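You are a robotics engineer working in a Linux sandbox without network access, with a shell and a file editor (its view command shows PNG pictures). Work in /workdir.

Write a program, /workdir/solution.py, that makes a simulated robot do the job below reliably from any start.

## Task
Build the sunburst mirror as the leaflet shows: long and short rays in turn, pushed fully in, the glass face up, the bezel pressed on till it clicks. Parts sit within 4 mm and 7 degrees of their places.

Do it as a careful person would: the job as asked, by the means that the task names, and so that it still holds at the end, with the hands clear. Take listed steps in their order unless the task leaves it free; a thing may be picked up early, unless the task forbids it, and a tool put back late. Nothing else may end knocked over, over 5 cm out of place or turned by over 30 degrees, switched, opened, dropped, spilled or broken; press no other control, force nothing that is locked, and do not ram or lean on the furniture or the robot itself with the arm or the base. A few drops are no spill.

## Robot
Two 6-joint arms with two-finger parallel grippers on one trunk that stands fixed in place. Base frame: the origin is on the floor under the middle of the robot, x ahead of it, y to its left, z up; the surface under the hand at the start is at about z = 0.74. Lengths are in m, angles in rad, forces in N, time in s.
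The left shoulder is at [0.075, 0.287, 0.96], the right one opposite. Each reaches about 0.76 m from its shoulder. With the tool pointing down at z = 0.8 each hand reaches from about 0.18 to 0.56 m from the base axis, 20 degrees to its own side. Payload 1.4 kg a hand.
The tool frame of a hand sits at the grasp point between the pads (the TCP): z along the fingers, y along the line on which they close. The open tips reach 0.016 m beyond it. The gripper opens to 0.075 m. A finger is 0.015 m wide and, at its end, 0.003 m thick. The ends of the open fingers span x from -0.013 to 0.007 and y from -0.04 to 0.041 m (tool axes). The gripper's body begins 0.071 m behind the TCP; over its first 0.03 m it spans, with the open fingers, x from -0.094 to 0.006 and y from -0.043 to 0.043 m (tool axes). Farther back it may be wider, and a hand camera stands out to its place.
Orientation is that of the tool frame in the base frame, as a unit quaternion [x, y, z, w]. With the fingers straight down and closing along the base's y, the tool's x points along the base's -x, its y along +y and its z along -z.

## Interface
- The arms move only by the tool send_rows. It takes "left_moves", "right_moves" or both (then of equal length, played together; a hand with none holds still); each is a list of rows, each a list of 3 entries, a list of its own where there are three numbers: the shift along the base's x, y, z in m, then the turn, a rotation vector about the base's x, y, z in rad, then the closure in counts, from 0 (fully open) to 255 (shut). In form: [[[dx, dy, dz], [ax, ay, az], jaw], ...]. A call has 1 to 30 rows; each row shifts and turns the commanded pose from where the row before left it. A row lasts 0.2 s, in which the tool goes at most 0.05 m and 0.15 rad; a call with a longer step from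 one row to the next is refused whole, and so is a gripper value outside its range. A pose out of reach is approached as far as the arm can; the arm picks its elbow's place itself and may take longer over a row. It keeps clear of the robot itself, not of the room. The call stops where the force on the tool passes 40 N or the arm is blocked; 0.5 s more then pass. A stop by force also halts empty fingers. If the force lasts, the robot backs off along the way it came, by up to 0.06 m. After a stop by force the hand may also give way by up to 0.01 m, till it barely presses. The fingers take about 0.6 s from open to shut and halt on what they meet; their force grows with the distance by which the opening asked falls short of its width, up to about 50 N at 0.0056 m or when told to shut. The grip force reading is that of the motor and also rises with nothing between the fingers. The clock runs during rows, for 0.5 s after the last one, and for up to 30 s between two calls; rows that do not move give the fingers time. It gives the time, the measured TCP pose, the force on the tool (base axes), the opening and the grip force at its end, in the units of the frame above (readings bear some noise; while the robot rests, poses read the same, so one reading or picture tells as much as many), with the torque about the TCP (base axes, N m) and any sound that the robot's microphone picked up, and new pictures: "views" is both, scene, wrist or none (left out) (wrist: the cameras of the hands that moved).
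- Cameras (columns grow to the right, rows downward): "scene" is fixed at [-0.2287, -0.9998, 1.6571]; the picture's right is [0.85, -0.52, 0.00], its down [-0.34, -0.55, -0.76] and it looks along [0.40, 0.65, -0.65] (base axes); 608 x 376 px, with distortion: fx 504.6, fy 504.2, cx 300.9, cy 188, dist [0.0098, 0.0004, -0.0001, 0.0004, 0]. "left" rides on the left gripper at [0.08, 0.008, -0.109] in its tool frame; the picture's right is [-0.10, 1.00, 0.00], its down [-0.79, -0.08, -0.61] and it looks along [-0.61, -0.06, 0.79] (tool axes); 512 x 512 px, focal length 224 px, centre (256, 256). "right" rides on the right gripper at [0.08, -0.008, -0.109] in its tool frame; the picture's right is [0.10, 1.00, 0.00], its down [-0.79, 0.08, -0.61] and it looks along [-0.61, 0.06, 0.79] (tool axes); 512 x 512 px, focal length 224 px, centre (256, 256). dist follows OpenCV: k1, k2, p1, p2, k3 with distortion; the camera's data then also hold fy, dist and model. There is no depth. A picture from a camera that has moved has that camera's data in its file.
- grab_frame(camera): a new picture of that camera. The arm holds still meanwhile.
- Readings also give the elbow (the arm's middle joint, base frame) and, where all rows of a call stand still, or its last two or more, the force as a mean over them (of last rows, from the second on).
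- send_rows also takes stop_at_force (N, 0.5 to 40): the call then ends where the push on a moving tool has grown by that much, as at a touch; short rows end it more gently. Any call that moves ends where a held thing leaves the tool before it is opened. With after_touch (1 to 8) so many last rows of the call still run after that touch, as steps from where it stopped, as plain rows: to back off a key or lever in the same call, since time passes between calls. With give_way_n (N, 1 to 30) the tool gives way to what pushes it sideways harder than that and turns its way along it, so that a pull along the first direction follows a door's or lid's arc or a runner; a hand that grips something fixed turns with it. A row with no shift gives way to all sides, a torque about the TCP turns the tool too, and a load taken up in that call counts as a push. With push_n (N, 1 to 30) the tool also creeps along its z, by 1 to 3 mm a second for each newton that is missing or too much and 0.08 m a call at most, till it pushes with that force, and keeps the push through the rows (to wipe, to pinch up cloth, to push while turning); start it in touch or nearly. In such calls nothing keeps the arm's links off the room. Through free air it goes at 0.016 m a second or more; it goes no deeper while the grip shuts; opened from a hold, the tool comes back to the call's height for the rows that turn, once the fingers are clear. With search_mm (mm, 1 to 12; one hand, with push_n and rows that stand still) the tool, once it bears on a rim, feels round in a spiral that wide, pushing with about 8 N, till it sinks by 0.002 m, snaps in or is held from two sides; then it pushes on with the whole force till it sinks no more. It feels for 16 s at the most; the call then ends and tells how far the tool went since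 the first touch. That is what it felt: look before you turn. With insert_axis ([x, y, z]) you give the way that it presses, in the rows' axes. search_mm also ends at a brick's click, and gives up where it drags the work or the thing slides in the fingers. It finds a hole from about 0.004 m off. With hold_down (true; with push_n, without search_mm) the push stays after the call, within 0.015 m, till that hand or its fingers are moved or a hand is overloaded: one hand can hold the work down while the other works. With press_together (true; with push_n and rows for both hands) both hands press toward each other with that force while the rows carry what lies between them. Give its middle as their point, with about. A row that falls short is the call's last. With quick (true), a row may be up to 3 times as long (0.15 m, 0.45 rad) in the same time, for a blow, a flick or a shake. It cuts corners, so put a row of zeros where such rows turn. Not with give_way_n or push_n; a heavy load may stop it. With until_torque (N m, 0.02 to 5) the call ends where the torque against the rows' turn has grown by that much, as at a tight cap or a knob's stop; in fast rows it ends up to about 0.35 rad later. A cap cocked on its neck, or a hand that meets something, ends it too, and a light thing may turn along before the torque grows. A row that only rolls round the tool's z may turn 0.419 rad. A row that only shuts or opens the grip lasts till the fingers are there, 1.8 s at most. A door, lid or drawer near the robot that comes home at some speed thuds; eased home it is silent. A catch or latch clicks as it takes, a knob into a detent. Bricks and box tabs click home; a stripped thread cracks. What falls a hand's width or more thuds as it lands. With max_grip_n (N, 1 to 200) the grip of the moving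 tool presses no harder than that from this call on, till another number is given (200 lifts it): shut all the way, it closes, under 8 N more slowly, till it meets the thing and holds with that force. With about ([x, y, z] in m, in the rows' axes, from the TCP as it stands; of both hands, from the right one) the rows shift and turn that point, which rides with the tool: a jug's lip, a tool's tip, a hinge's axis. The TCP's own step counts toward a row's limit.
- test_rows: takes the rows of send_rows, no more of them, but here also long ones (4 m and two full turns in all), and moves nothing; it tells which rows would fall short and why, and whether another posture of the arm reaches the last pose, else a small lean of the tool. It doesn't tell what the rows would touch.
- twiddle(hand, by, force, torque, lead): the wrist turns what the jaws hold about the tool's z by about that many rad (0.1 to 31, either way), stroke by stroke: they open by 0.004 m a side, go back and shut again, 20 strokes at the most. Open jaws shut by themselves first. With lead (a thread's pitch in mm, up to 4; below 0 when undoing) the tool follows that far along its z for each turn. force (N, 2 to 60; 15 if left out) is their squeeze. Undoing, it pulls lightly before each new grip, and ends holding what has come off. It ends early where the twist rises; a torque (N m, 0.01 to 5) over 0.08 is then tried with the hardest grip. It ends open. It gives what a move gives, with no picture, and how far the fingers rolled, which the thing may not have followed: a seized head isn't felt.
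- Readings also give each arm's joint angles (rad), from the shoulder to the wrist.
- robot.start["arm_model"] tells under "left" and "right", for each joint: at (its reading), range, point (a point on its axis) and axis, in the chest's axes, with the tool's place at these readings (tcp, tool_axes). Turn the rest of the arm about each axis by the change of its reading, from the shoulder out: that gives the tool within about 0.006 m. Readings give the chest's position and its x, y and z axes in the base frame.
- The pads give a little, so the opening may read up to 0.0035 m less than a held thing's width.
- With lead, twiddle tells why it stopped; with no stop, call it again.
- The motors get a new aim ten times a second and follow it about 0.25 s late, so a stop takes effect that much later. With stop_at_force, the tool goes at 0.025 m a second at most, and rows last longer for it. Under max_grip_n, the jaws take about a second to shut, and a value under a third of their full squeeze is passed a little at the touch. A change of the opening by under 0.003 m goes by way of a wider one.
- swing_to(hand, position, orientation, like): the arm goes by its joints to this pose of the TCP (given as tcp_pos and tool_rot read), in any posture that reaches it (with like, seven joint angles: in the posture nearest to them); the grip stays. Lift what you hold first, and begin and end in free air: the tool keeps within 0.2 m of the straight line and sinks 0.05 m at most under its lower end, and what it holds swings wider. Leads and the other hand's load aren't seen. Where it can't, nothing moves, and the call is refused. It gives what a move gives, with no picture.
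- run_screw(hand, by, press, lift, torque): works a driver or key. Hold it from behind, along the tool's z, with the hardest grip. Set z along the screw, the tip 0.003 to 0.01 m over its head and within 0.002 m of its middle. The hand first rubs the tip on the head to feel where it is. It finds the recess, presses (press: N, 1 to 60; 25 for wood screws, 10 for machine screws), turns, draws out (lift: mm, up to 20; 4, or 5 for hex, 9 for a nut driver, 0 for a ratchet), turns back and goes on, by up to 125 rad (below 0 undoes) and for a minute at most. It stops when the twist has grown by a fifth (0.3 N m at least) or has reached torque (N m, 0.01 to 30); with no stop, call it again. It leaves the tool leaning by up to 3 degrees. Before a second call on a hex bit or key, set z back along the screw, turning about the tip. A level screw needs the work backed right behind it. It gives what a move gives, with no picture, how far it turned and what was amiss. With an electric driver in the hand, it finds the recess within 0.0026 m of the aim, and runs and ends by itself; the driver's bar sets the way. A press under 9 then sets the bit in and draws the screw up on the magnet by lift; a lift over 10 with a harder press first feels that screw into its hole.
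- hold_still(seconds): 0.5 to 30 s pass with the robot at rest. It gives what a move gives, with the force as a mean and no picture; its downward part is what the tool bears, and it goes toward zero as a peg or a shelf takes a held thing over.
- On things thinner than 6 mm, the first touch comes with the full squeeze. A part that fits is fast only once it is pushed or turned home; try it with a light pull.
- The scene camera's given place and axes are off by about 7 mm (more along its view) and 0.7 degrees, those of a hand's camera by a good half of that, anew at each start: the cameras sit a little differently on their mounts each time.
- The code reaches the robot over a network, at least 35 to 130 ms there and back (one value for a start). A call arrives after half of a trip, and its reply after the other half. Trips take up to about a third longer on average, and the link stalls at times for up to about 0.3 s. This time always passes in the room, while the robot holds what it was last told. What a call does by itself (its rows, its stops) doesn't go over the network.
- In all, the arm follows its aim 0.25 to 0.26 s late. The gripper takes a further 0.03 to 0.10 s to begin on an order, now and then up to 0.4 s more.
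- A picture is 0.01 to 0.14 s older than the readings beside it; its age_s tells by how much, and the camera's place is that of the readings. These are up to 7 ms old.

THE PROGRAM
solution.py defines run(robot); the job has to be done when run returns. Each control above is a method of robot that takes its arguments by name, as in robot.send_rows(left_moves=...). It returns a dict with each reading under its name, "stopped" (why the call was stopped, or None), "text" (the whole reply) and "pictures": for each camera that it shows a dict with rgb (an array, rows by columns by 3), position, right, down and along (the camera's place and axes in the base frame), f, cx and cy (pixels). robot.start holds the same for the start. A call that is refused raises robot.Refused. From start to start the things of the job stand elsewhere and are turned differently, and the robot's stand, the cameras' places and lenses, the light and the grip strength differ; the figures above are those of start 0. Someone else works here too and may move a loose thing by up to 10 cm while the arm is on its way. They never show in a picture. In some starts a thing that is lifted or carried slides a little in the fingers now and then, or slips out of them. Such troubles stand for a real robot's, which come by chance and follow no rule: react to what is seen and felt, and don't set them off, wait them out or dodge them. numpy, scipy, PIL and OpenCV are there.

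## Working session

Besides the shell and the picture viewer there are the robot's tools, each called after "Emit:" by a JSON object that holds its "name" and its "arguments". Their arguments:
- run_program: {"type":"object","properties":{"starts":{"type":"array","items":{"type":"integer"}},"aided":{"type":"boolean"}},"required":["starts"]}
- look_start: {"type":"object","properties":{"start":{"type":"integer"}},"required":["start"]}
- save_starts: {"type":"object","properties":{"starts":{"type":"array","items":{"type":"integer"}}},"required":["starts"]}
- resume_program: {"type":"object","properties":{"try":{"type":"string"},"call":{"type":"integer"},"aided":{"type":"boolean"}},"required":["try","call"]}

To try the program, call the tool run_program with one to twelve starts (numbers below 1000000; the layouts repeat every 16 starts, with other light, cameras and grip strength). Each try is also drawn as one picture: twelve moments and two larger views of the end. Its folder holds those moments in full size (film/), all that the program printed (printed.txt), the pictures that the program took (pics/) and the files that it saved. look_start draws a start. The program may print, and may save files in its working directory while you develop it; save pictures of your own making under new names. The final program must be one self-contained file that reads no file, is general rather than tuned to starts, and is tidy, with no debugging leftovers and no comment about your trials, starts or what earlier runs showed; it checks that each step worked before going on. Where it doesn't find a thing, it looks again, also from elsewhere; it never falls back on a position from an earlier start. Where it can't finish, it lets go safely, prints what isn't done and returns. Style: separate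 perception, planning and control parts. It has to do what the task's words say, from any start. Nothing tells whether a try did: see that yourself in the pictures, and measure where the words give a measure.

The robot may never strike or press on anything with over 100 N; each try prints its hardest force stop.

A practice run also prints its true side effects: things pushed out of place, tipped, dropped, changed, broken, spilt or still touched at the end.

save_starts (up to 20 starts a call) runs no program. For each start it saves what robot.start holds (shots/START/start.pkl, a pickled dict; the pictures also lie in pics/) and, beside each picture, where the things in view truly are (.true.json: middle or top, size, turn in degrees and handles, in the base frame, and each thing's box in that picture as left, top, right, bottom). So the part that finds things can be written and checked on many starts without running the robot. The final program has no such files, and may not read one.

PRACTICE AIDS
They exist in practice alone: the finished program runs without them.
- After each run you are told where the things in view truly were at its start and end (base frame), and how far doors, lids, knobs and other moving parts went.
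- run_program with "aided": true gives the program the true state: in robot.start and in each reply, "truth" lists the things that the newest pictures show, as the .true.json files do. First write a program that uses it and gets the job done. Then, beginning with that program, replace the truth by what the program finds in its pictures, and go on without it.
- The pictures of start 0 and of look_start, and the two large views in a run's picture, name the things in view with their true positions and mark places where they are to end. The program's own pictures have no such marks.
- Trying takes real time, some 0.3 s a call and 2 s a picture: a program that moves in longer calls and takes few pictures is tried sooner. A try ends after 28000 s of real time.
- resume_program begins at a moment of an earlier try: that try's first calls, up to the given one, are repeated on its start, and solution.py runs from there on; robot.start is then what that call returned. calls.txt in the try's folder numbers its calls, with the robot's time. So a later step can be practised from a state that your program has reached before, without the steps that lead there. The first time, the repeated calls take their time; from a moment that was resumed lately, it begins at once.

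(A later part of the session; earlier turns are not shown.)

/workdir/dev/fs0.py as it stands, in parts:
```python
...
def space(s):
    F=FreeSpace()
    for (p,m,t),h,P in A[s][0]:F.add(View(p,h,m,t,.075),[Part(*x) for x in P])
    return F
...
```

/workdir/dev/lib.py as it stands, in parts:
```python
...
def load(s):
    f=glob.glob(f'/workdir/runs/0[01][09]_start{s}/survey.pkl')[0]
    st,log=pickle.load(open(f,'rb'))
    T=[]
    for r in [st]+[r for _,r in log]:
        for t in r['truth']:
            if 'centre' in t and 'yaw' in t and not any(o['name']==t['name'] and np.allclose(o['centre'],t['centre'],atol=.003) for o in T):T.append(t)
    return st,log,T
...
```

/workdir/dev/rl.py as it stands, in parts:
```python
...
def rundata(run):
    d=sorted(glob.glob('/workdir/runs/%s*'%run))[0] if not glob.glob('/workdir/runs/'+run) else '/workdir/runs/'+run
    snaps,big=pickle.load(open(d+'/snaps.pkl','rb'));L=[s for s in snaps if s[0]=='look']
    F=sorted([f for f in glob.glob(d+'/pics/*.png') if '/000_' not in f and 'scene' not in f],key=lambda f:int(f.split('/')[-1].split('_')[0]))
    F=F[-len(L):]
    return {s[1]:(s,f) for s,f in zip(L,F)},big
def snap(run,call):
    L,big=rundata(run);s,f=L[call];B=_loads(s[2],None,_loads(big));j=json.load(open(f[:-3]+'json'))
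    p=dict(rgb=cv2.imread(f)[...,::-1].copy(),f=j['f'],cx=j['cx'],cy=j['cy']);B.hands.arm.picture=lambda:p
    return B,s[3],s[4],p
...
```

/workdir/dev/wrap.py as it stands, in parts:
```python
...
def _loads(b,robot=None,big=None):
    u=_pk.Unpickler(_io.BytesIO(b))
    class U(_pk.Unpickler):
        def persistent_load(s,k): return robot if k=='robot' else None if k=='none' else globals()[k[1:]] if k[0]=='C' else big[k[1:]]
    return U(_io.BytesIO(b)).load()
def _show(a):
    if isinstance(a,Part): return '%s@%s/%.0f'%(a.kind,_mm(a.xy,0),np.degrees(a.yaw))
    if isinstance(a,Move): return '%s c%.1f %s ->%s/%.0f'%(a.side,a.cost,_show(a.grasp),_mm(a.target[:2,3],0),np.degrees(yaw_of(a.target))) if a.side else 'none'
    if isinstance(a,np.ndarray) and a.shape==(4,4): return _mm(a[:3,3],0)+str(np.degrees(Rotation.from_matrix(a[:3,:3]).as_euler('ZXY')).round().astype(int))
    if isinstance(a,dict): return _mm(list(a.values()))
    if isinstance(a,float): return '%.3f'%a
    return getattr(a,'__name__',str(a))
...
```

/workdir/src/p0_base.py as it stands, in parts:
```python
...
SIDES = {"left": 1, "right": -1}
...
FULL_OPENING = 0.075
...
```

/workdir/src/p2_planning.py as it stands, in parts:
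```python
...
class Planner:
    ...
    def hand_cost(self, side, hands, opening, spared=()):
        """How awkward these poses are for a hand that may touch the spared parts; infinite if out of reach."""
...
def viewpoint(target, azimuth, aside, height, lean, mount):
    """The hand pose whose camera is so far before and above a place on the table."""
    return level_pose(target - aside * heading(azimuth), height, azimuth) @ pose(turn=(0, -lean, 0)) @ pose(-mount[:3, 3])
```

```bash
cd /workdir/dev; cat > t1.py <<'E'
from rl import *
for run,call in (('035_start48',539),('035_start58',552),('035_start57',553)):
    L,_=rundata(run); call=min(L,key=lambda k:abs(k-call))
    B,T,args,p=snap(run,call); sc,pl=B.scene,B.planner
    print(run,'front',sc.space.front,'back',sc.space.back,'hub',sc.hub.xy)
    for side in SIDES:
        arm=B.hands.arms[side]
        for aside,lean in ((.01,-.35),(.01,-.2),(.05,-.2),(.05,0),(.1,0)):
            azs=np.arange(-1.6,2.2,.2)
            views=np.array([viewpoint(sc.hub.xy, arm.sign * az, aside, 0.235, lean, arm.mount) for az in azs])
            c=pl.hand_cost(side,views,FULL_OPENING)
            print(side,aside,lean,' '.join('%.1f'%a for a,x in zip(azs,c) if x<1))
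E
python3 t1.py; ls -la ../runs/034_start32; grep -A14 "inspect_rays" ../runs/034_start32/log.txt | head -30;  grep -A10 "inspect_rays" ../runs/035_start57/log.txt | cut -c1-150; cat q4.py
```

```text
035_start48 front 0.215 back 0.6 hub [0.37 0.01]
left 0.01 -0.35 0.6 0.8 1.0 1.2 1.4
left 0.01 -0.2 0.6 0.8 1.0 1.2 1.4
left 0.05 -0.2 0.4 0.6 0.8 1.0 1.2
left 0.05 0 -1.6 0.2 0.4 0.6 0.8 1.0 1.2
left 0.1 0 -1.6 -1.4 -1.2 -1.0 -0.8 -0.6 -0.4 -0.2 -0.0 0.2 0.4 0.6 0.8 1.0 1.2
right 0.01 -0.35 0.8 1.0 1.2 1.4
right 0.01 -0.2 0.8 1.0 1.2 1.4
right 0.05 -0.2 0.6 0.8 1.0 1.2
right 0.05 0 0.6 0.8 1.0 1.2
right 0.1 0 -1.6 -1.4 -1.2 -1.0 -0.8 -0.6 -0.4 -0.2 -0.0 0.2 0.4 0.6 0.8 1.0 1.2
035_start58 front 0.275 back 0.655 hub [0.41 0.  ]
left 0.01 -0.35 1.0 1.2 1.4
left 0.01 -0.2 1.0 1.2 1.4
left 0.05 -0.2 0.8 1.0 1.2 1.4
left 0.05 0 0.8 1.0 1.2 1.4
left 0.1 0 -1.6 -1.4 0.4 0.6 0.8 1.0 1.2
right 0.01 -0.35 1.0 1.2 1.4
right 0.01 -0.2 1.0 1.2 1.4
right 0.05 -0.2 1.0 1.2 1.4
right 0.05 0 1.0 1.2 1.4
right 0.1 0 1.0 1.2
035_start57 front 0.12 back 0.515 hub [0.32 0.01]
left 0.01 -0.35 0.4 0.6 0.8 1.0 1.2
left 0.01 -0.2 0.2 0.4 0.6 0.8 1.0 1.2
left 0.05 -0.2 -1.6 -1.4 -0.2 -0.0 0.2 0.4 0.6 0.8 1.0 1.2
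left 0.05 0 -1.6 -1.4 -1.2 -1.0 -0.8 -0.6 -0.4 -0.2 -0.0 0.2 0.4 0.6 0.8 1.0 1.2
left 0.1 0 -1.6 -1.4 -1.2 -1.0 -0.8 -0.6 -0.4 -0.2 -0.0 0.2 0.4 0.6 0.8 1.0
right 0.01 -0.35 0.6 0.8 1.0 1.2
right 0.01 -0.2 0.6 0.8 1.0 1.2
right 0.05 -0.2 0.4 0.6 0.8 1.0 1.2
right 0.05 0 0.4 0.6 0.8 1.0 1.2
right 0.1 0 -1.6 -1.4 -1.2 -1.0 -0.8 -0.6 -0.4 -0.2 -0.0 0.2 0.4 0.6 0.8 1.0
total 13576
drwxr-xr-x  4 agent agent     4096 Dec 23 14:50 .
drwxr-xr-x 69 agent agent     4096 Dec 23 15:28 ..
-rw-r--r--  1 agent agent    16528 Jan  1  1970 calls.txt
drwxr-xr-x  2 agent agent     4096 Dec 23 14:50 film
-rw-r--r--  1 agent agent  1309862 Jan  1  1970 film.png
-rw-r--r--  1 agent agent    44664 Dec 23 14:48 log.txt
drwxr-xr-x  2 agent agent    20480 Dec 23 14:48 pics
-rw-r--r--  1 agent agent       70 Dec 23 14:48 printed.txt
-rw-r--r--  1 agent agent 12390709 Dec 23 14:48 snaps.pkl
-rw-r--r--  1 agent agent    91085 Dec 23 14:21 solution.py
 589  1218  inspect_rays
 592  1224   look l z101.3 off(-1.7 -0.0 0.0) w74.7 n0 hubmove[-0.0 0.5]/0.1 err[-14 -0]/0.3
 592  1224   rest
 595  1233   look r z105.4 off(-1.7 -0.0 0.0) w74.5 n0 hubmove[1.8 -1.8]/-0.1 err[-12 -2]/0.1
 598  1242   look r z82.1 off(-1.3 0.0 0.0) w74.5 n0 hubmove[-3.1 3.1]/0.3 err[-15 1]/0.4
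 598  1242   = [6, 8, 10]
 598  1242  reseat_ray 6
 598  1242   take long@[279 39]/153 right c0.5 [9 0 -4][0 0 0] ->[307 25]/152
 598  1242    reach long@[279 39]/153 [9 0 -4][0 0 0]
 601  1253     look r z58.9 off(-3.2 0.0 -0.0) w49.5 n0 hubmove[3.4 -1.7]/-0.4 err[-12 -1]/0.1
 604  1258     trim x2 [-0.2 0.3 -2.8] [0.2 0.2 -0.4]
 606  1261   push_home long@[282 38]/153 6
 608  1264    look r z7.3 off(-2.6 0.0 -0.0) w16.0 n0 hubmove[-0.8 0.0]/0.4 err[-13 -1]/0.4 sup0.97 slid[-1.3 1.0 -0.0] end[-21.5 -0.8 0.7][0.1 -0.8 0.9] gap-0.5/T-0.1 heldz12.4/T12 tilt1
 609  1265  reseat_ray 8
 609  1265   take long@[286 -59]/-147 left c0.2 [18 0 -4][0 0 0] ->[312 -41]/-148
--
 638  1322  inspect_rays
 641  1332   look l z99.2 off(-2.0 -0.0 0.0) w75.0 n0 hubmove[-1.1 -2.7]/-0.3 err[-14 -1]/-0.1
 641  1332   rest
 644  1342   look r z103.1 off(-2.1 -0.0 0.0) w75.0 n0 hubmove[2.6 -0.7]/0.0 err[-12 -2]/-0.1
 647  1350   look r z82.1 off(-1.6 0.0 0.0) w75.0 n0 hubmove[-3.8 2.4]/0.2 err[-15 0]/0.1
 647  1350   = [4]
 647  1350  reseat_ray 4
 647  1350   take long@[360 89]/93 right c0.3 [18 0 -4][  0   0 -12] ->[361 58]/93
 647  1350    reach long@[360 89]/93 [18 0 -4][  0   0 -12]
 649  1358     look r z60.1 off(-1.7 -0.0 -0.1) w50.0 n0 hubmove[2.7 -2.3]/-0.5 err[-13 -2]/-0.3
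 650  1360     trim x0 [-0.7 0.2 -1.3] [0.2 0.3 -0.1]
 652  1364   push_home long@[363 87]/92 4
 654  1366    look r z5.3 off(-2.0 -0.1 -0.2) w16.0 n0 hubmove[-0.9 0.1]/0.0 err[-14 -1]/-0.3 sup0.88 slid[-2.1 1.3 -0.0] end[-23.1 -0.6 0.4][-0.5 -0.8 1.6] gap-2.2/T0.5 heldz12.1/T12 tilt1
 655  1368  inspect_rays
 550  1067   inspect_rays
 553  1072    look r z88.1 off(-3.2 0.0 0.0) w74.8 n0 hubmove[-2.3 -1.8]/0.1 err[-6 3]/1.4
 554  1073    look r z88.2 off(-3.6 0.0 0.0) w74.8 n0 hubmove[0.7 0.2]/0.1 err[-5 3]/1.5
 554  1073    rest
 557  1082    look l z112.1 off(-3.7 0.0 0.0) w74.8 n0 hubmove[2.2 1.3]/-0.1 err[-3 5]/1.4
 559  1089    look l z89.6 off(-4.6 -0.1 0.0) w74.8 n1 hubmove[-2.4 -1.8]/-0.4 err[-5 3]/1.0
 561  1093    look l z108.8 off(-3.8 0.0 0.0) w74.8 n0 hubmove[0.6 -0.1]/0.2 err[-5 3]/1.2
 561  1093    = [3.4 1.5 1.7 -0.0 0.5 -1.1 0.8 -0.6 1.2 0.1 0.4 0.8]
 561  1093   reseat_ray 0
 561  1093    take long@[233 -41]/-152 left c1.1 [25 0 -3][  0   0 -35] ->[261 -27]/-152
 561  1093     reach long@[233 -41]/-152 [25 0 -3][  0   0 -35]
--
 582  1132   inspect_rays
 584  1138    look l z90.5 off(-4.9 -0.1 0.0) w74.4 n1 hubmove[-1.7 -0.0]/-0.3 err[-6 4]/1.1
 586  1145    look l z111.3 off(-3.6 0.0 0.0) w74.4 n0 hubmove[2.7 0.9]/0.2 err[-4 5]/1.3
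 586  1145    rest
 588  1150    look r z181.5 off(1.9 -0.0 -0.1) w74.8 n1
 588  1150    FAILURE the hub is not where it was w=74.8
 588  1150   recover
 588  1150    let_go
 590  1152    look r z181.7 off(2.1 -0.0 -0.1) w74.8 n1 PARTS15
 590  1152    look_around
 592  1156     look r z139.5 off(2.7 -0.0 0.0) w74.8 n1 PARTS15
--
 598  1166   inspect_rays
 600  1172    look r z87.2 off(-3.1 0.0 0.0) w74.8 n0 hubmove[-3.7 1.6]/0.3 err[-6 3]/1.4
 601  1173    look r z87.3 off(-3.1 0.0 0.0) w74.8 n0 hubmove[-0.0 -0.1]/0.1 err[-6 3]/1.5
 601  1173    rest
 604  1182    look l z109.9 off(-4.1 0.0 0.0) w74.4 n0 hubmove[3.3 0.4]/-0.2 err[-3 4]/1.3
 606  1189    look l z92.1 off(-4.7 -0.2 0.0) w74.4 n1 hubmove[-2.3 -1.6]/-0.2 err[-5 2]/1.1
 608  1193    look l z112.9 off(-3.4 -0.0 0.0) w74.4 n0 hubmove[1.3 0.5]/0.2 err[-4 3]/1.3
 608  1193    = [1.6 1.7 0.3 -0.4 0.6 0.3 -0.0 -0.3 1.2 0.7 0.3 1.0]
 608  1193 fit_mirror
 608  1193  stack mirror [0.006]
 608  1193   search mirror
--
 686  1328  inspect_rays
 688  1335   look r z91.9 off(-2.7 0.0 0.0) w74.8 n0 hubmove[-3.6 2.0]/0.3 err[-6 3]/1.2
 689  1336   look r z91.9 off(-2.7 0.0 0.0) w74.8 n0 hubmove[-0.1 0.0]/0.3 err[-6 3]/1.5
 689  1336   rest
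 692  1345   look l z110.8 off(-4.2 0.0 0.0) w75.0 n0 hubmove[3.9 0.9]/-0.6 err[-2 3]/0.9
 694  1352   look l z90.4 off(-4.2 -0.0 0.0) w75.0 n0 hubmove[-2.8 -1.4]/-0.3 err[-5 2]/0.6
 696  1355   look l z113.3 off(-3.1 -0.0 0.0) w75.0 n0 hubmove[1.2 -0.0]/0.3 err[-4 2]/0.9
 696  1355   = [1.6 1.6 0.7 -0.1 0.1 -0.6 0.5 -0.2 2.0 0.6 1.1 1.0]
 696  1355  reseat_ray 8
 696  1355   take long@[321 95]/90 right c0.5 [18 0 -4][  0   0 -12] ->[321 67]/90
 696  1355    rest
--
 707  1378  inspect_rays
 709  1385   look r z92.6 off(-2.7 0.0 0.0) w74.8 n0 hubmove[-1.8 1.3]/-1.0 err[-5 3]/0.9
 710  1386   look r z92.6 off(-2.8 0.0 0.0) w74.8 n0 hubmove[-0.3 0.5]/0.2 err[-6 4]/1.1
 710  1386   rest
 713  1395   look l z110.3 off(-3.6 0.0 0.0) w75.0 n0 hubmove[2.4 0.1]/-0.4 err[-3 4]/0.7
 715  1402   look l z90.1 off(-4.4 -0.0 0.0) w75.0 n0 hubmove[-1.5 -1.0]/-0.4 err[-5 3]/0.2
 717  1406   look l z112.8 off(-3.3 -0.0 0.0) w75.0 n0 hubmove[1.8 0.5]/0.4 err[-3 4]/0.6
 717  1406   = [1.6 1.8 0.4 0.0 0.5 -0.6 -0.3 -0.4 0.6 0.9 1.3 1.0]
 717  1406 let_go
 717  1406 rest
from rl import *
import re
ims=[]
for d in sorted(glob.glob('/workdir/runs/%s*'%sys.argv[1])):
  run=d.split('/')[-1];on=False
  for l in open(d+'/log.txt'):
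    if 'inspect_rays' in l: on=True;print(run[4:],l.split()[0])
    elif ' = ' in l: on=False
    elif on and 'look' in l:
        n=int(l.split()[0]);B,T,seen,p=redo(run,n);sc=B.scene;v=B.hands.view
        m=sc.measure_rays(v);h=np.array([t for t in T if t['name']=='mirror hub'][0]['centre'][:2]);o=''
        for k in range(12):
            if k not in sc.fitted: continue
            r=sc.fitted[k];t=[t for t in T if KIND.get(t['name'])==r.kind and length(t['centre'][:2]-h-(r.xy-sc.hub.xy))<.02]
            tg=(length(t[0]['centre'][:2]-h)-HUB_RADIUS-(BLADE[r.kind]-TENON)/2)*1e3 if t else 9.9
            v.without([sc.hub]).edges(r,3)
            o+=' %4.1f/%4.1f'%(sc.gap(r,k)*1e3,tg) if k in m else '  [%2.0f %2.0f] '%(r.shown*99,r.support*99)
        print(o);ims.append(draw(v,sc.assembly(),1,350,False))
sheet([ims[int(i)] for i in sys.argv[2:]],3)
```

```bash
cd /workdir/dev; grep -A22 "def inspect_rays" ../runs/034_start32/solution.py; awk '$1>=696 && $1<=707' ../runs/035_start57/log.txt | cut -c1-220; for s in 49:76:90 57:52:66 57:432:446 59:366:380 59:408:462 59:498:516 54:90:114; do IFS=: read a b c <<<"$s"; echo "== $a"; awk -v b=$b -v c=$c '$1>=b && $1<=c' ../runs/035_start$a/log.txt | cut -c1-170; done
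```

```text
    def inspect_rays(self):
        """Measures all rays from above. Returns the sockets whose rays stand off."""
        hands, scene = self.hands, self.scene
        gaps = {number: [] for number in scene.rays()}
        first = hands.arm.sign
        for sign, azimuth in ((first, 0.9), (first, -1.9), (-first, -1.9), (-first, 0.9), (-first, -0.5)):
            arm = hands.use("left" if sign > 0 else "right")
            leans = np.array([-0.4, -0.3, -0.2, -0.1, 0])
            views = [viewpoint(scene.hub.xy, sign * azimuth, 0.01, 0.235, lean, arm.mount) for lean in leans]
            with suppress(Failure):
                hands.travel(self.planner.best_pose(views, FULL_OPENING, sides=[arm.side], bias=3 * leans)[1], FULL_OPENING)
                hands.find(scene.hub)
                for number in scene.measure_rays(hands.view):
                    gaps[number].append(scene.gap(scene.fitted[number], number))
            if all(gaps.values()) and max(np.mean(found) for found in gaps.values()) < self.ALLOWED_GAP:
                break
        for number in gaps:
            if not gaps[number]:
                del scene.fitted[number]
        return [number for number, found in gaps.items() if found and np.mean(found) >= self.ALLOWED_GAP]

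    def reseat_ray(self, number):
        ray = self.scene.fitted[number]
 696  1355   look l z113.3 off(-3.1 -0.0 0.0) w75.0 n0 hubmove[1.2 -0.0]/0.3 err[-4 2]/0.9
 696  1355   = [1.6 1.6 0.7 -0.1 0.1 -0.6 0.5 -0.2 2.0 0.6 1.1 1.0]
 696  1355  reseat_ray 8
 696  1355   take long@[321 95]/90 right c0.5 [18 0 -4][  0   0 -12] ->[321 67]/90
 696  1355    rest
 697  1360    reach long@[321 95]/90 [18 0 -4][  0   0 -12]
 699  1365     look r z61.9 off(-3.6 -0.1 -0.1) w49.7 n0 hubmove[1.5 -1.0]/-0.0 err[-3 1]/0.9
 701  1368     trim x1 [1.1 -1.4 0.4] [-0.2 0.2 0.0]
 703  1372   push_home long@[322 94]/90 8
 705  1374    look r z8.6 off(-3.6 -0.1 -0.1) w16.1 n0 sup0.94 slid[0.1 -1.9 -0.0] heldz11.2/T11 tilt1
 705  1374    FAILURE the hub is not where it was w=16.1
 705  1374  let_go
 707  1378  inspect_rays
== 49
  76   168      trim x0 [1.1 -0.1 -0.2] [0.2 -0.2 -0.1]
  78   172    carry_over [319 -251 746][-39   0   0]
  81   178     look r z50.8 off(0.9 0.0 0.0) w15.8 n4 sup0.95 slid[-0.5 -1.0 -0.2] heldz55.6/T54 tilt0
  81   178    set_down [319 -251 746][-39   0   0]
  83   181     STOPPED stopped in row 6 (right hand): the force on the tool passed its limit at 40 N (the readings are from after the stop); the commanded pose is now the
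  84   182     FAILURE the right arm stopped: stopped in row 6 (right hand): the force on the tool passed its limit at 40 N (the readings are from after the stop); the co
  84   182   recover
  84   182    let_go
  84   182     set_down [315 -249 746][-39   0   0]
  90   192    look r z114.3 off(1.4 -0.1 -0.2) w75.1 n5
  90   192   search long
  90   192   present_socket long left
  90   192    slide_hub 0.015 left
  90   192     take hub@[362 19]/61 left c0.0 [0 0 19][-105    0    0] ->[360 0]/62
  90   192      rest
== 57
  52   116     look l z53.1 off(-1.4 0.0 0.1) w16.1 n2 hubmove[-4.4 2.0]/0.3 err[-8 6]/0.7 sup0.97 slid[-1.1 -1.3 0.1] heldz52.0/T53 tilt0
  52   116    set_down [271 202 746][-4  0  0]
  55   121   park long@[188 -23]/-75
  55   121    take long@[188 -23]/-75 left c6.9 [38 0 -2][  0 -20  12] ->[272 333]/15
  55   121     reach long@[188 -23]/-75 [38 0 -2][  0 -20  12]
  58   128      look l z53.1 off(-2.2 0.1 0.4) w50.2 n3 hubmove[2.5 0.8]/-0.1 err[-6 7]/0.6
  60   130      FAILURE the left arm stopped: left hand out of reach, approached as far as the arm can w=30.1
  60   130   recover
  60   130    let_go
  63   134    look l z102.1 off(-0.9 -0.1 0.2) w75.0 n3 hubmove[-0.6 -2.6]/-0.6 err[-6 4]/-0.0
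  63   134   park long@[184 -25]/-75
  63   134    take long@[184 -25]/-75 right c8.6 [38 0 -2][180  20 -24] ->[448 -273]/-165
  63   134     rest
  64   138     reach long@[184 -25]/-75 [38 0 -2][180  20 -24]
  66   145      look r z48.6 off(-1.5 -0.2 -0.1) w49.9 n2 hubmove[3.9 1.6]/0.6 err[-2 6]/0.6
== 57
 435   844     look r z54.0 off(-2.8 -0.2 -0.1) w75.0 n0 hubmove[0.4 -2.6]/-0.2 err[-2 3]/0.1
 435   844    = 7
 435   844   take short@[467 -259]/44 right c0.3 [18 0 -4][0 0 0] ->[367 -85]/-63
 435   844    reach short@[467 -259]/44 [18 0 -4][0 0 0]
 437   848     look r z63.8 off(1.7 -0.0 -0.2) w49.9 n2
 440   853     trim x2 [-0.8 1.8 -1.2] [0.0 0.1 0.2]
 442   856    FAILURE the short ray is not in the fingers as it should be w=0.0
 442   856  recover
 442   856   let_go
 446   862   look r z111.7 off(0.7 0.0 -0.1) w74.8 n2 hubmove[-2.9 -1.1]/-0.1 err[-5 2]/0.1
 446   862  fit_ray short
 446   862   search short
 446   862   search short
 446   862   present_socket short right
 446   862    = 7
 446   862   take short@[378 -423]/-75 right c0.4 [18 0 -4][  0   0 -12] ->[364 -86]/-63
 446   862    reach short@[378 -423]/-75 [18 0 -4][  0   0 -12]
== 59
 368   727       look r z73.6 off(-1.9 -0.1 -0.1) w74.8 n0 hubmove[0.6 -2.5]/-0.2 err[9 -4]/0.4
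 369   729       trim x0 [0.6 -0.3 0.9] [-0.1 -0.2 0.0]
 374   739     FAILURE the right arm stopped: right hand out of reach, approached as far as the arm can w=75.0
 374   739  recover
 374   739   let_go
 377   744   look r z115.4 off(-1.7 -0.3 -0.1) w75.0 n1 hubmove[-0.4 -0.3]/0.0 err[6 -4]/0.3
 377   744  fit_ray short
 377   744   search short
 377   744   search short
 377   744   present_socket short right
 377   744    = 9
 377   744   take short@[498 -239]/-171 right c0.9 [18 0 -3][180   0 -24] ->[405 -88]/-62
 377   744    reach short@[498 -239]/-171 [18 0 -3][180   0 -24]
 379   748     look r z54.7 off(2.2 0.1 -0.3) w49.9 n3
== 59
 409   815       look r z74.5 off(-1.6 -0.1 -0.1) w74.8 n0 hubmove[-0.8 -3.1]/-0.4 err[8 -4]/-0.5
 410   816       trim x0 [-1.0 -1.4 1.6] [-0.1 -0.2 -0.3]
 415   827     FAILURE the right arm stopped: right hand out of reach, approached as far as the arm can w=75.0
 415   827  recover
 415   827   let_go
 418   831   look r z115.8 off(-1.2 -0.3 -0.1) w75.0 n1 hubmove[-1.3 -2.3]/0.3 err[7 -4]/-0.3
 418   831  fit_ray short
 418   831   search short
 418   831   search short
 418   831   present_socket short right
 418   831    = 11
 418   831   take short@[467 -300]/17 right c0.1 [18 0 -4][0 0 0] ->[406 -89]/-61
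 418   831    reach short@[467 -300]/17 [18 0 -4][0 0 0]
 420   836     look r z61.3 off(4.3 0.1 -0.0) w49.9 n2
 421   838     trim x0 [0.1 0.1 -1.2] [0.1 -0.0 -0.2]
 423   841   carry_over [406 -89 746][-61   0   0]
 426   848    look r z46.6 off(-1.7 -0.0 0.0) w15.9 n0 hubmove[1.8 1.7]/0.4 err[8 -3]/0.1 sup0.96 slid[0.5 1.1 -0.1] end[10.6 -3.6 37.4][-0.2 -0.0 0.2] gap31.6/T29.2 held
 426   848   lay_in_lane short@[412 -101]/-61 11
 426   848    check_lane short@[412 -101]/-61 11
 426   848    set_down [408 -87 746][-61   0   0]
 429   853   grip_level short@[414 -100]/-61
 431   855    look r z2.9 off(-1.1 -0.1 -0.1) w16.1 n0 hubmove[1.0 -0.2]/-0.1 err[9 -3]/-0.1 sup0.88 slid[-1.2 0.2 -0.4] end[9.1 -1.1 -4.1][0.1 2.0 0.4] gap30.1/T29.3 hel
 431   855   enter_socket short@[414 -98]/-61 11 -0.001
 431   855    check_lane short@[414 -98]/-61 11
 433   858    look r z6.1 off(-0.6 -0.1 -0.1) w16.1 n0 hubmove[-0.6 0.5]/0.2 err[9 -2]/0.1 sup0.79 slid[-0.0 0.0 0.0] end[5.9 -0.7 -2.2][-0.2 -0.6 -0.2] gap26.9/T26.2 hel
 434   860    trim x1 [-0.6 -0.8 0.2] [0.0 -0.4 0.6]
 435   860    look r z6.6 off(-0.9 -0.1 -0.1) w16.1 n0 hubmove[0.8 0.4]/-0.1 err[10 -2]/0.1 sup0.80 slid[-0.0 0.0 0.0] end[4.6 0.0 -1.5][-0.0 -0.2 -0.6] gap25.6/T25.3 hel
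 435   860    trim x0 [-0.5 -0.0 0.6] [0.0 -0.4 0.6]
 437   865    look r z7.7 off(-1.3 -0.1 -0.1) w16.1 n0 hubmove[-0.0 -0.1]/0.1 err[10 -2]/0.1 sup0.75 slid[-0.0 0.0 0.0] end[-4.5 -0.1 0.5][0.1 1.1 -0.3] gap16.4/T16.3 hel
 437   865    = True
 437   865   push_home short@[409 -85]/-61 11
 439   869    look r z8.1 off(-1.9 -0.1 -0.1) w16.1 n0 hubmove[-0.2 1.1]/0.1 err[9 -1]/0.2 sup0.61 slid[-0.0 0.0 0.0] end[-20.3 0.3 -0.1][0.1 -0.3 -0.5] gap0.7/T-0.7 held
 439   869    = True
 440   870  fit_ray short
 440   870   search short
 440   870   search short
 440   870   present_socket short right
 440   870    slide_hub -1.069 right
 440   870     take hub@[362 -1]/-31 right c0.0 [0 0 19][105   0   0] ->[360 0]/-92
 440   870      reach hub@[362 -1]/-31 [0 0 19][105   0   0]
 443   880       look r z74.3 off(-1.5 -0.0 -0.1) w74.5 n0 hubmove[-0.4 -3.3]/-0.5 err[9 -4]/-0.3
 445   884       trim x1 [-0.7 -1.9 -1.4] [-0.1 0.0 -0.2]
 450   894     FAILURE the right arm stopped: right hand out of reach, approached as far as the arm can w=75.0
 450   894  recover
 450   894   let_go
 453   898   look r z115.0 off(-0.9 -0.3 -0.1) w75.0 n1 hubmove[-0.8 -0.8]/0.4 err[7 -4]/0.2
 453   898  fit_ray short
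 453   898   search short
 453   898   search short
 453   898   present_socket short right
 453   898    = 1
 453   898   take short@[517 -175]/83 right c2.5 [18 0 -3][  0 -10 -12] ->[403 -86]/-61
 453   898    reach short@[517 -175]/83 [18 0 -3][  0 -10 -12]
 455   903     look r z58.9 off(2.2 0.1 0.0) w49.9 n1
 456   906     trim x0 [0.8 -1.3 0.2] [-0.2 -0.1 -0.3]
 458   909    FAILURE the short ray is not in the fingers as it should be w=11.1
 458   909  recover
 458   909   let_go
 458   909    set_down [512 -191 746][83  0  0]
== 59
 500  1000     look r z54.6 off(-1.6 0.0 0.1) w75.0 n1 hubmove[-1.0 1.9]/0.1 err[7 -3]/0.5
 500  1000    = 3
 500  1000   take short@[519 -176]/82 right c2.8 [9 0 -3][180   0  24] ->[407 -83]/-61
 500  1000    reach short@[519 -176]/82 [9 0 -3][180   0  24]
 502  1006     look r z54.6 off(0.0 0.0 0.0) w49.9 n0
 502  1006     FAILURE the short ray is not where it was w=49.9
 502  1006  recover
 502  1006   let_go
 504  1008   look r z111.6 off(1.7 0.0 0.0) w75.0 n0 PARTS14 hubmove[1.4 2.1]/-1.4 err[9 -1]/-0.9
 504  1008   look_around
 506  1013    look r z140.9 off(3.7 -0.0 -0.5) w75.0 n1 PARTS14
 508  1016    look r z130.5 off(4.4 -0.1 -0.4) w75.0 n1 PARTS14
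 510  1019    look r z117.2 off(2.4 -0.1 -0.4) w75.0 n1 PARTS14
 512  1023    look r z116.4 off(-1.6 -0.2 -0.1) w75.0 n1 hubmove[2.3 -3.4]/0.9 err[11 -4]/0.0
 512  1023  fit_ray short
 512  1023   search short
 512  1023   search short
 512  1023   present_socket short right
 512  1023    = 3
 512  1023   take short@[518 -178]/83 right c3.0 [18 0 -3][  0   0 -35] ->[410 -85]/-62
 512  1023    reach short@[518 -178]/83 [18 0 -3][  0   0 -35]
 514  1027     look r z46.9 off(0.0 0.0 -0.0) w49.9 n0
 514  1027     FAILURE the short ray is not where it was w=49.9
 514  1027  recover
 514  1027   let_go
 516  1030   look r z105.0 off(2.6 0.3 -0.0) w75.0 n0 PARTS14
 516  1030   look_around
== 54
  92   199     look r z49.8 off(-0.1 -0.3 -0.5) w16.0 n5 sup0.95 slid[0.3 1.0 -0.1] heldz54.5/T52 tilt0
  92   199    set_down [341 -251 746][50  0  0]
  95   204   park short@[251 -60]/12
  95   204    take short@[251 -60]/12 right c1.4 [18 0 -3][ 0  0 24] ->[287 -266]/-78
  95   204     reach short@[251 -60]/12 [18 0 -3][ 0  0 24]
  98   210      look r z50.6 off(-1.2 -0.3 -0.1) w50.0 n2 hubmove[-0.7 1.8]/0.2 err[-6 -1]/-30.4
  98   210      FAILURE the short ray is not where it was w=50.0
  98   210   recover
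  98   210    let_go
 100   213    look r z104.5 off(-1.7 -0.4 -0.8) w75.0 n6 PARTS14 hubmove[2.7 -1.1]/-0.3 err[-3 -2]/-30.6
 100   213    look_around
 102   218     look r z141.7 off(0.0 -0.0 -0.0) w75.0 n0 PARTS14
 104   221     look r z131.2 off(0.0 -0.0 -0.0) w75.0 n0 PARTS14
 106   224     look r z121.1 off(1.2 0.0 -0.1) w75.0 n3 PARTS14
 108   228     look r z120.6 off(0.5 -0.4 -0.5) w75.0 n5 hubmove[1.9 -0.1]/0.0 err[-1 -2]/-30.6
 108   228   park short@[252 -62]/13
 108   228    take short@[252 -62]/13 right c2.4 [18 0 -3][ 0  0 24] ->[287 -266]/-77
 108   228     reach short@[252 -62]/13 [18 0 -3][ 0  0 24]
 110   232      look r z47.3 off(-1.6 -0.4 -0.1) w50.0 n2 hubmove[-4.9 1.6]/0.2 err[-6 -0]/-30.4
 110   232      FAILURE the short ray is not where it was w=50.0
 110   232   recover
 110   232    let_go
 112   235    look r z106.0 off(-1.1 -0.4 -0.7) w75.0 n6 PARTS14 hubmove[1.9 -1.7]/-0.0 err[-4 -2]/-30.4
 112   235    look_around
 114   240     look r z140.4 off(0.0 -0.0 -0.0) w75.0 n0 PARTS14
```

```bash
cd /workdir/dev; awk '$1>=66 && $1<=90' ../runs/035_start49/log.txt | cut -c1-330; sed -n 78,90p ../runs/035_start49/calls.txt; python3 rl.py 035_start49 4 0.8 0,0,512,350 81 90 035_start54:98 98m 110 221 221m 313 035_start59:455 502 514 512 035_start57:437 446 705 705m
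```

```text
  66   150    carry_over [462 -212 746][55  0  0]
  69   154     look r z51.4 off(2.3 0.3 -0.6) w15.8 n3 hubmove[-1.3 2.4]/0.0 err[-4 -2]/-0.1 sup0.95 slid[-0.6 0.8 -0.2] heldz57.0/T55 tilt0
  69   154    set_down [462 -212 746][55  0  0]
  72   160   park short@[321 -113]/6
  72   160    take short@[321 -113]/6 right c0.6 [18 0 -4][0 0 0] ->[319 -251]/-39
  72   160     reach short@[321 -113]/6 [18 0 -4][0 0 0]
  75   166      look r z55.1 off(-0.6 -0.2 -0.3) w49.9 n2 hubmove[1.4 -0.8]/0.3 err[-3 -3]/0.1
  76   168      trim x0 [1.1 -0.1 -0.2] [0.2 -0.2 -0.1]
  78   172    carry_over [319 -251 746][-39   0   0]
  81   178     look r z50.8 off(0.9 0.0 0.0) w15.8 n4 sup0.95 slid[-0.5 -1.0 -0.2] heldz55.6/T54 tilt0
  81   178    set_down [319 -251 746][-39   0   0]
  83   181     STOPPED stopped in row 6 (right hand): the force on the tool passed its limit at 40 N (the readings are from after the stop); the commanded pose is now the measured one
  84   182     FAILURE the right arm stopped: stopped in row 6 (right hand): the force on the tool passed its limit at 40 N (the readings are from after the stop); the commanded pose is now the measured one w=15.8
  84   182   recover
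  84   182    let_go
  84   182     set_down [315 -249 746][-39   0   0]
  90   192    look r z114.3 off(1.4 -0.1 -0.2) w75.1 n5
  90   192   search long
  90   192   present_socket long left
  90   192    slide_hub 0.015 left
  90   192     take hub@[362 19]/61 left c0.0 [0 0 19][-105    0    0] ->[360 0]/62
  90   192      rest
78 171.6 s send_rows
79 173.8 s send_rows
80 177.0 s send_rows
81 177.8 s send_rows
82 179.7 s send_rows
83 181.4 s send_rows
84 182.2 s swing_to
85 183.8 s send_rows
86 185.3 s send_rows
87 187.3 s send_rows
88 189.5 s send_rows
89 191.3 s send_rows
90 192.1 s send_rows
```

View /workdir/dev/m.jpg

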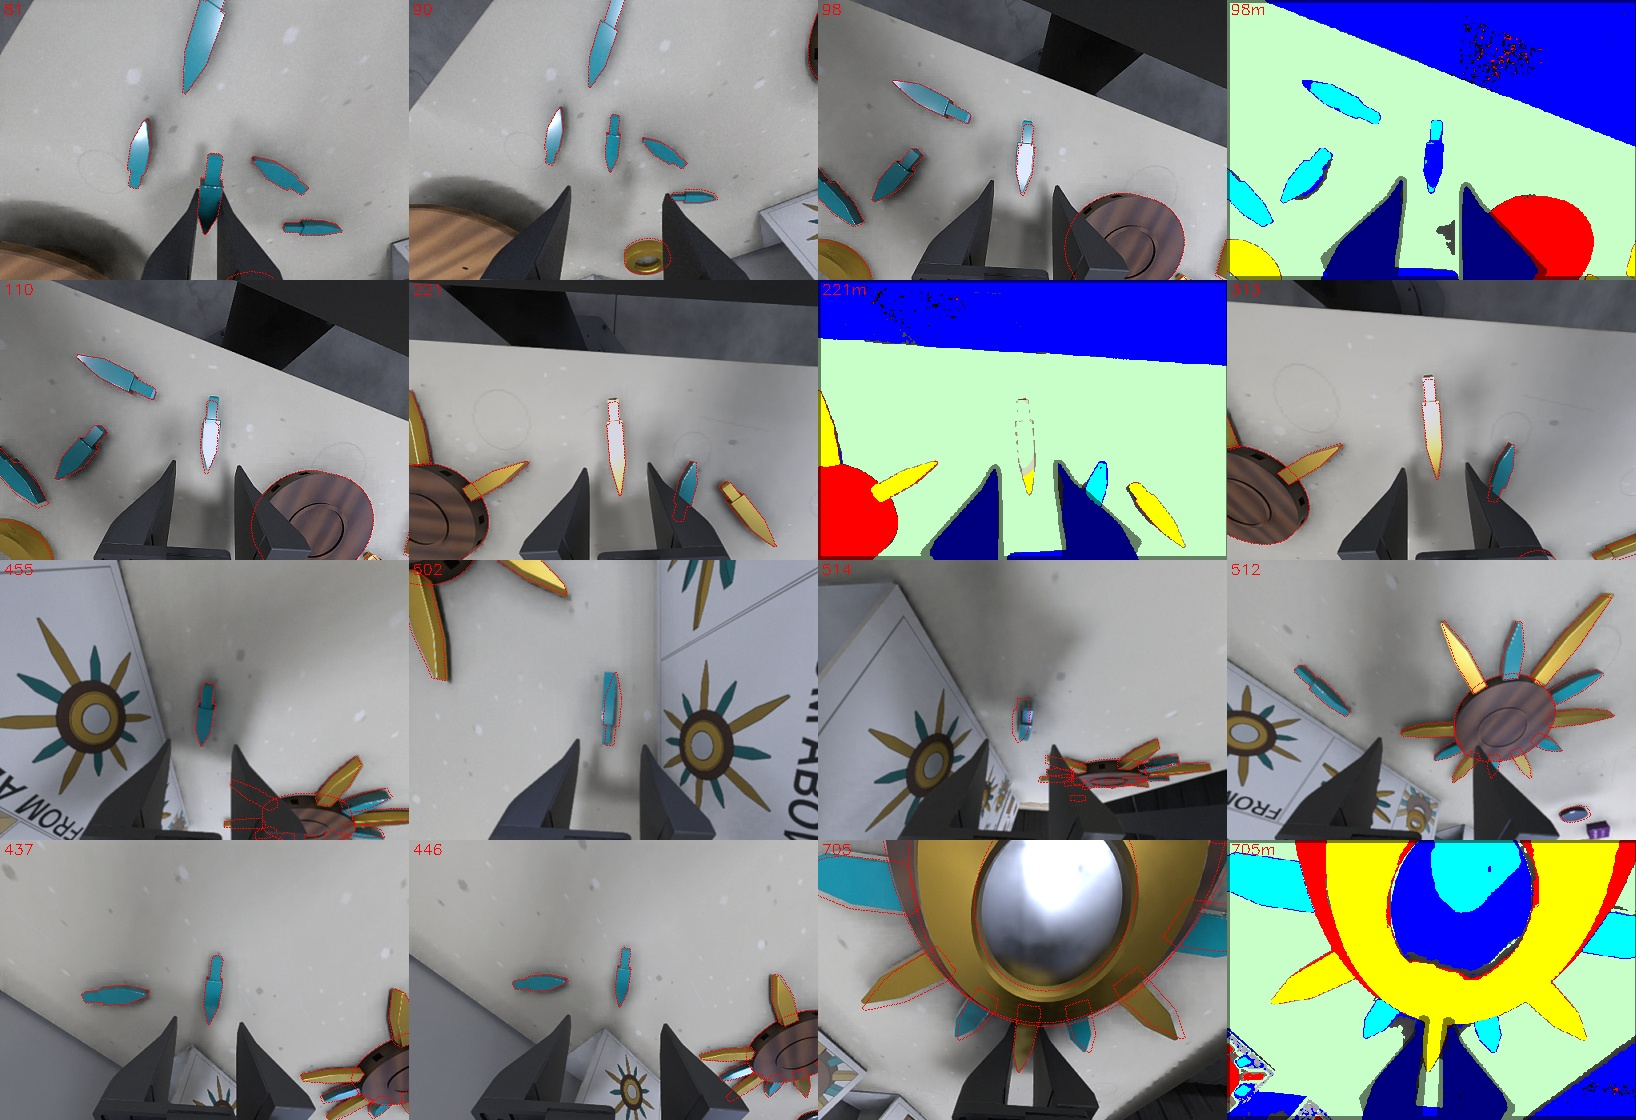

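```bash
cd /workdir/dev; cat > st.py <<'E'
"""python3 st.py run:call ... arm state at builder snapshots"""
from rl import *
for a in sys.argv[1:]:
    run,n=a.split(':');n=int(n)
    snaps,big=pickle.load(open(glob.glob('/workdir/runs/%s*'%run)[0]+'/snaps.pkl','rb'))
    s=[x for x in snaps if x[1]==n][0];B=_loads(s[2],None,_loads(big));arm=B.hands.arm
    print(a,s[0],_show(arm.hand),'angles',arm.angles,'aim-angles',(arm.aim-arm.angles)*1e3,'F',arm.reply[arm.side+'_contact_force'],'T',arm.reply[arm.side+'_torque'],'front/back',B.scene.space.front,B.scene.space.back)
print(arm.chain.low,arm.chain.high)
E
python3 st.py 035_start49:81 035_start49:84 035_start57:58 035_start57:60 035_start57:437 035_start57:442 035_start59:368 035_start59:374 035_start59:415 035_start59:450 035_start59:455 035_start59:458; sed -n 440,460p ../runs/035_start59/calls.txt | paste -sd' '; ls ../runs/035_start57/film; grep -h -A2 "slide_hub" ../runs/035_start59/log.txt | grep take | cut -c1-120
```

```text
035_start49:81 look [330 -264 790][-39   0   0] angles [0.04 0.37 2.15 0.62 1.56 0.71] aim-angles [  3.7  -26.01  12.11 -11.55   9.28  23.08] F [3.9, -0.4, -0.5] T [0.03, 0.03, 0.07] front/back 0.17 0.5700000000000001
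035_start49:84 recover [327 -259 742][-39  -1   0] angles [0.06 0.5  2.2  0.43 1.57 0.72] aim-angles [0. 0. 0. 0. 0. 0.] F [-0.1, -0.5, 1.0] T [0.03, -0.01, -0.01] front/back 0.17 0.5700000000000001
035_start57:58 look [211 -39 795][-75 -20  12] angles [ 1.09  0.98  1.16  1.19  1.26 -0.3 ] aim-angles [  4.11  24.56 -20.11  22.9  -13.92 -14.38] F [-3.4, 5.2, 0.3] T [-0.01, -0.08, 0.05] front/back 0.12 0.515
035_start57:60 recover [202 -32 767][-74 -20  12] angles [ 1.1   0.98  1.26  1.08  1.26 -0.28] aim-angles [0. 0. 0. 4. 0. 0.] F [0.9, -1.1, -0.8] T [0.01, 0.01, 0.0] front/back 0.12 0.515
035_start57:437 look [470 -260 802][44  0  0] angles [ 0.16  0.85  1.26  1.08  1.59 -0.61] aim-angles [ -7.45  26.6  -23.27  15.97   8.1  -15.53] F [-6.8, -1.1, 0.2] T [0.01, -0.03, -0.05] front/back 0.12 0.515
035_start57:442 recover [467 -261 751][44 -1  0] angles [ 0.16  0.93  1.35  0.92  1.59 -0.6 ] aim-angles [ 12.24  44.43  11.37 -27.59  -6.8   -4.43] F [-3.8, -0.9, 6.2] T [0.04, 0.01, -0.06] front/back 0.12 0.515
035_start59:368 look [359 2 816][74  0  0] angles [ 0.84  0.86  1.2   1.12  1.56 -0.47] aim-angles [  5.61  27.76 -21.44  14.19  12.31 -15.74] F [-3.7, -5.1, -0.5] T [0.01, 0.02, -0.1] front/back 0.185 0.5650000000000001
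035_start59:374 recover [360 -2 764][13  0  0] angles [0.73 0.93 1.28 0.98 1.56 0.48] aim-angles [0. 0. 0. 0. 0. 0.] F [0.2, 0.4, -0.6] T [0.03, 0.0, 0.01] front/back 0.185 0.5650000000000001
035_start59:415 recover [361 -3 763][13  0  0] angles [0.73 0.93 1.28 0.98 1.55 0.48] aim-angles [ 0.  0. -1.  0.  0.  0.] F [0.7, 0.5, 0.3] T [0.0, -0.01, 0.02] front/back 0.185 0.5650000000000001
035_start59:450 recover [359 1 764][14  0  0] angles [0.74 0.93 1.27 0.98 1.56 0.48] aim-angles [0. 0. 0. 0. 0. 0.] F [-1.4, -1.2, -0.8] T [0.02, -0.02, -0.01] front/back 0.185 0.5650000000000001
035_start59:455 look [506 -184 797][ 83 -10 -12] angles [ 0.3   0.7   1.57  0.68  1.43 -1.17] aim-angles [ -4.95  23.13  10.72 -11.77 -17.11 -14.35] F [0.4, -0.8, 2.4] T [-0.05, 0.06, -0.07] front/back 0.185 0.5650000000000001
035_start59:458 recover [514 -175 745][ 83 -10 -12] angles [ 0.32  0.84  1.56  0.54  1.45 -1.15] aim-angles [ 10.98  31.88 -17.72 -14.    -0.89  13.  ] F [-4.6, -2.1, 2.6] T [0.01, -0.02, 0.04] front/back 0.185 0.5650000000000001
[-2.58 -1.54  0.03 -1.54  0.03 -2.06] [3.02 2.06 3.05 1.54 3.11 2.06]
440 870.4 s send_rows 441 872.9 s send_rows 442 879.3 s send_rows 443 880.1 s send_rows 444 882.0 s send_rows 445 883.6 s send_rows 446 885.8 s send_rows 447 887.5 s send_rows 448 891.7 s send_rows 449 893.1 s send_rows 450 893.9 s swing_to 451 895.9 s send_rows 452 897.6 s send_rows 453 898.4 s send_rows 454 902.5 s send_rows 455 903.3 s send_rows 456 905.5 s send_rows 457 907.5 s send_rows 458 908.7 s send_rows 459 910.3 s send_rows 460 911.9 s send_rows
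00_0s.png
01_46s.png
02_85s.png
03_144s.png
04_228s.png
05_320s.png
06_495s.png
07_647s.png
08_800s.png
09_992s.png
10_1159s.png
11_1410s.png
  79   166     take hub@[399 -21]/91 left c0.1 [0 0 19][-75   0   0] ->[360 0]/62
 112   223     take hub@[362 -2]/62 left c0.0 [0 0 19][-75   0   0] ->[360 0]/2
 146   286     take hub@[360 -6]/3 left c0.0 [0 0 19][-15   0   0] ->[360 0]/-58
 178   345     take hub@[362 -6]/-59 left c0.0 [0 0 19][45  0  0] ->[360 0]/-118
 216   424     take hub@[361 -3]/-118 left c0.0 [0 0 19][105   0   0] ->[360 0]/-178
 255   502     take hub@[362 -4]/-178 left c0.0 [0 0 19][165   0   0] ->[360 0]/122
 289   568     take hub@[361 -7]/122 right c0.0 [0 0 19][-90   0   0] ->[360 0]/148
 328   647     take hub@[362 4]/148 right c0.0 [0 0 19][-75   0   0] ->[360 0]/88
 365   718     take hub@[359 1]/89 right c0.0 [0 0 19][-15   0   0] ->[360 0]/28
 406   805     take hub@[361 1]/29 right c0.0 [0 0 19][45  0  0] ->[360 0]/-32
 440   870     take hub@[362 -1]/-31 right c0.0 [0 0 19][105   0   0] ->[360 0]/-92
 490   976     take hub@[355 3]/-90 right c0.0 [0 0 19][165   0   0] ->[360 0]/-152
```

```bash
cd /workdir/dev; python3 - <<'E'
import json,glob
for s in (9,11,1):
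  for f in glob.glob(f'/workdir/shots/{s}/pics/*scene*.true.json'):
    d=json.load(open(f)); d=d if isinstance(d,list) else d.get('things',d)
    for t in d:
        if 'ray' not in t['name']: print(s,{k:v for k,v in t.items() if k not in('box','handles')})
E
python3 - <<'E'
import cv2,numpy as np
a=cv2.imread('/workdir/runs/035_start57/film/08_800s.png');b=cv2.imread('/workdir/runs/035_start57/film/07_647s.png');print(a.shape)
cv2.imwrite('/workdir/dev/m.jpg',np.hstack([a,b]))
E
```

```text
9 {'name': 'mirror hub', 'centre': [0.397, -0.019, 0.752], 'size': [0.128, 0.128, 0.025], 'yaw': 14.0, 'tilt': 0, 'foot_top_z': [0.74, 0.765]}
9 {'name': 'round mirror', 'centre': [0.333, 0.261, 0.747], 'size': [0.058, 0.058, 0.014], 'yaw': -172.0, 'tilt': 0, 'foot_top_z': [0.74, 0.754]}
9 {'name': 'gold bezel', 'centre': [0.281, -0.436, 0.752], 'size': [0.094, 0.094, 0.025], 'yaw': -118.0, 'tilt': 0, 'foot_top_z': [0.74, 0.765]}
9 {'name': 'leaflet', 'centre': [0.559, -0.005, 0.887], 'size': [0.42, 0.121, 0.295], 'yaw': -92.0, 'tilt': 0, 'foot_top_z': [0.74, 1.035]}
11 {'name': 'mirror hub', 'centre': [0.39, -0.02, 0.752], 'size': [0.128, 0.128, 0.025], 'yaw': -90.0, 'tilt': 0, 'foot_top_z': [0.74, 0.765]}
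11 {'name': 'round mirror', 'centre': [0.322, 0.369, 0.747], 'size': [0.058, 0.058, 0.014], 'yaw': 120.0, 'tilt': 0, 'foot_top_z': [0.74, 0.754]}
11 {'name': 'gold bezel', 'centre': [0.454, -0.407, 0.752], 'size': [0.094, 0.094, 0.025], 'yaw': 146.0, 'tilt': 0, 'foot_top_z': [0.74, 0.765]}
11 {'name': 'stopper pack', 'centre': [0.285, 0.51, 0.75], 'size': [0.08, 0.045, 0.02], 'yaw': -95.0, 'tilt': 0, 'foot_top_z': [0.74, 0.76]}
1 {'name': 'mirror hub', 'centre': [0.365, 0.022, 0.752], 'size': [0.128, 0.128, 0.025], 'yaw': 61.0, 'tilt': 0, 'foot_top_z': [0.74, 0.765]}
1 {'name': 'round mirror', 'centre': [0.465, 0.226, 0.747], 'size': [0.058, 0.058, 0.014], 'yaw': -114.0, 'tilt': 0, 'foot_top_z': [0.74, 0.754]}
1 {'name': 'gold bezel', 'centre': [0.569, -0.325, 0.752], 'size': [0.094, 0.094, 0.025], 'yaw': 33.0, 'tilt': 0, 'foot_top_z': [0.74, 0.765]}
1 {'name': 'leaflet', 'centre': [0.632, 0.099, 0.887], 'size': [0.42, 0.121, 0.295], 'yaw': -91.0, 'tilt': 0, 'foot_top_z': [0.74, 1.035]}
(400, 640, 3)
```

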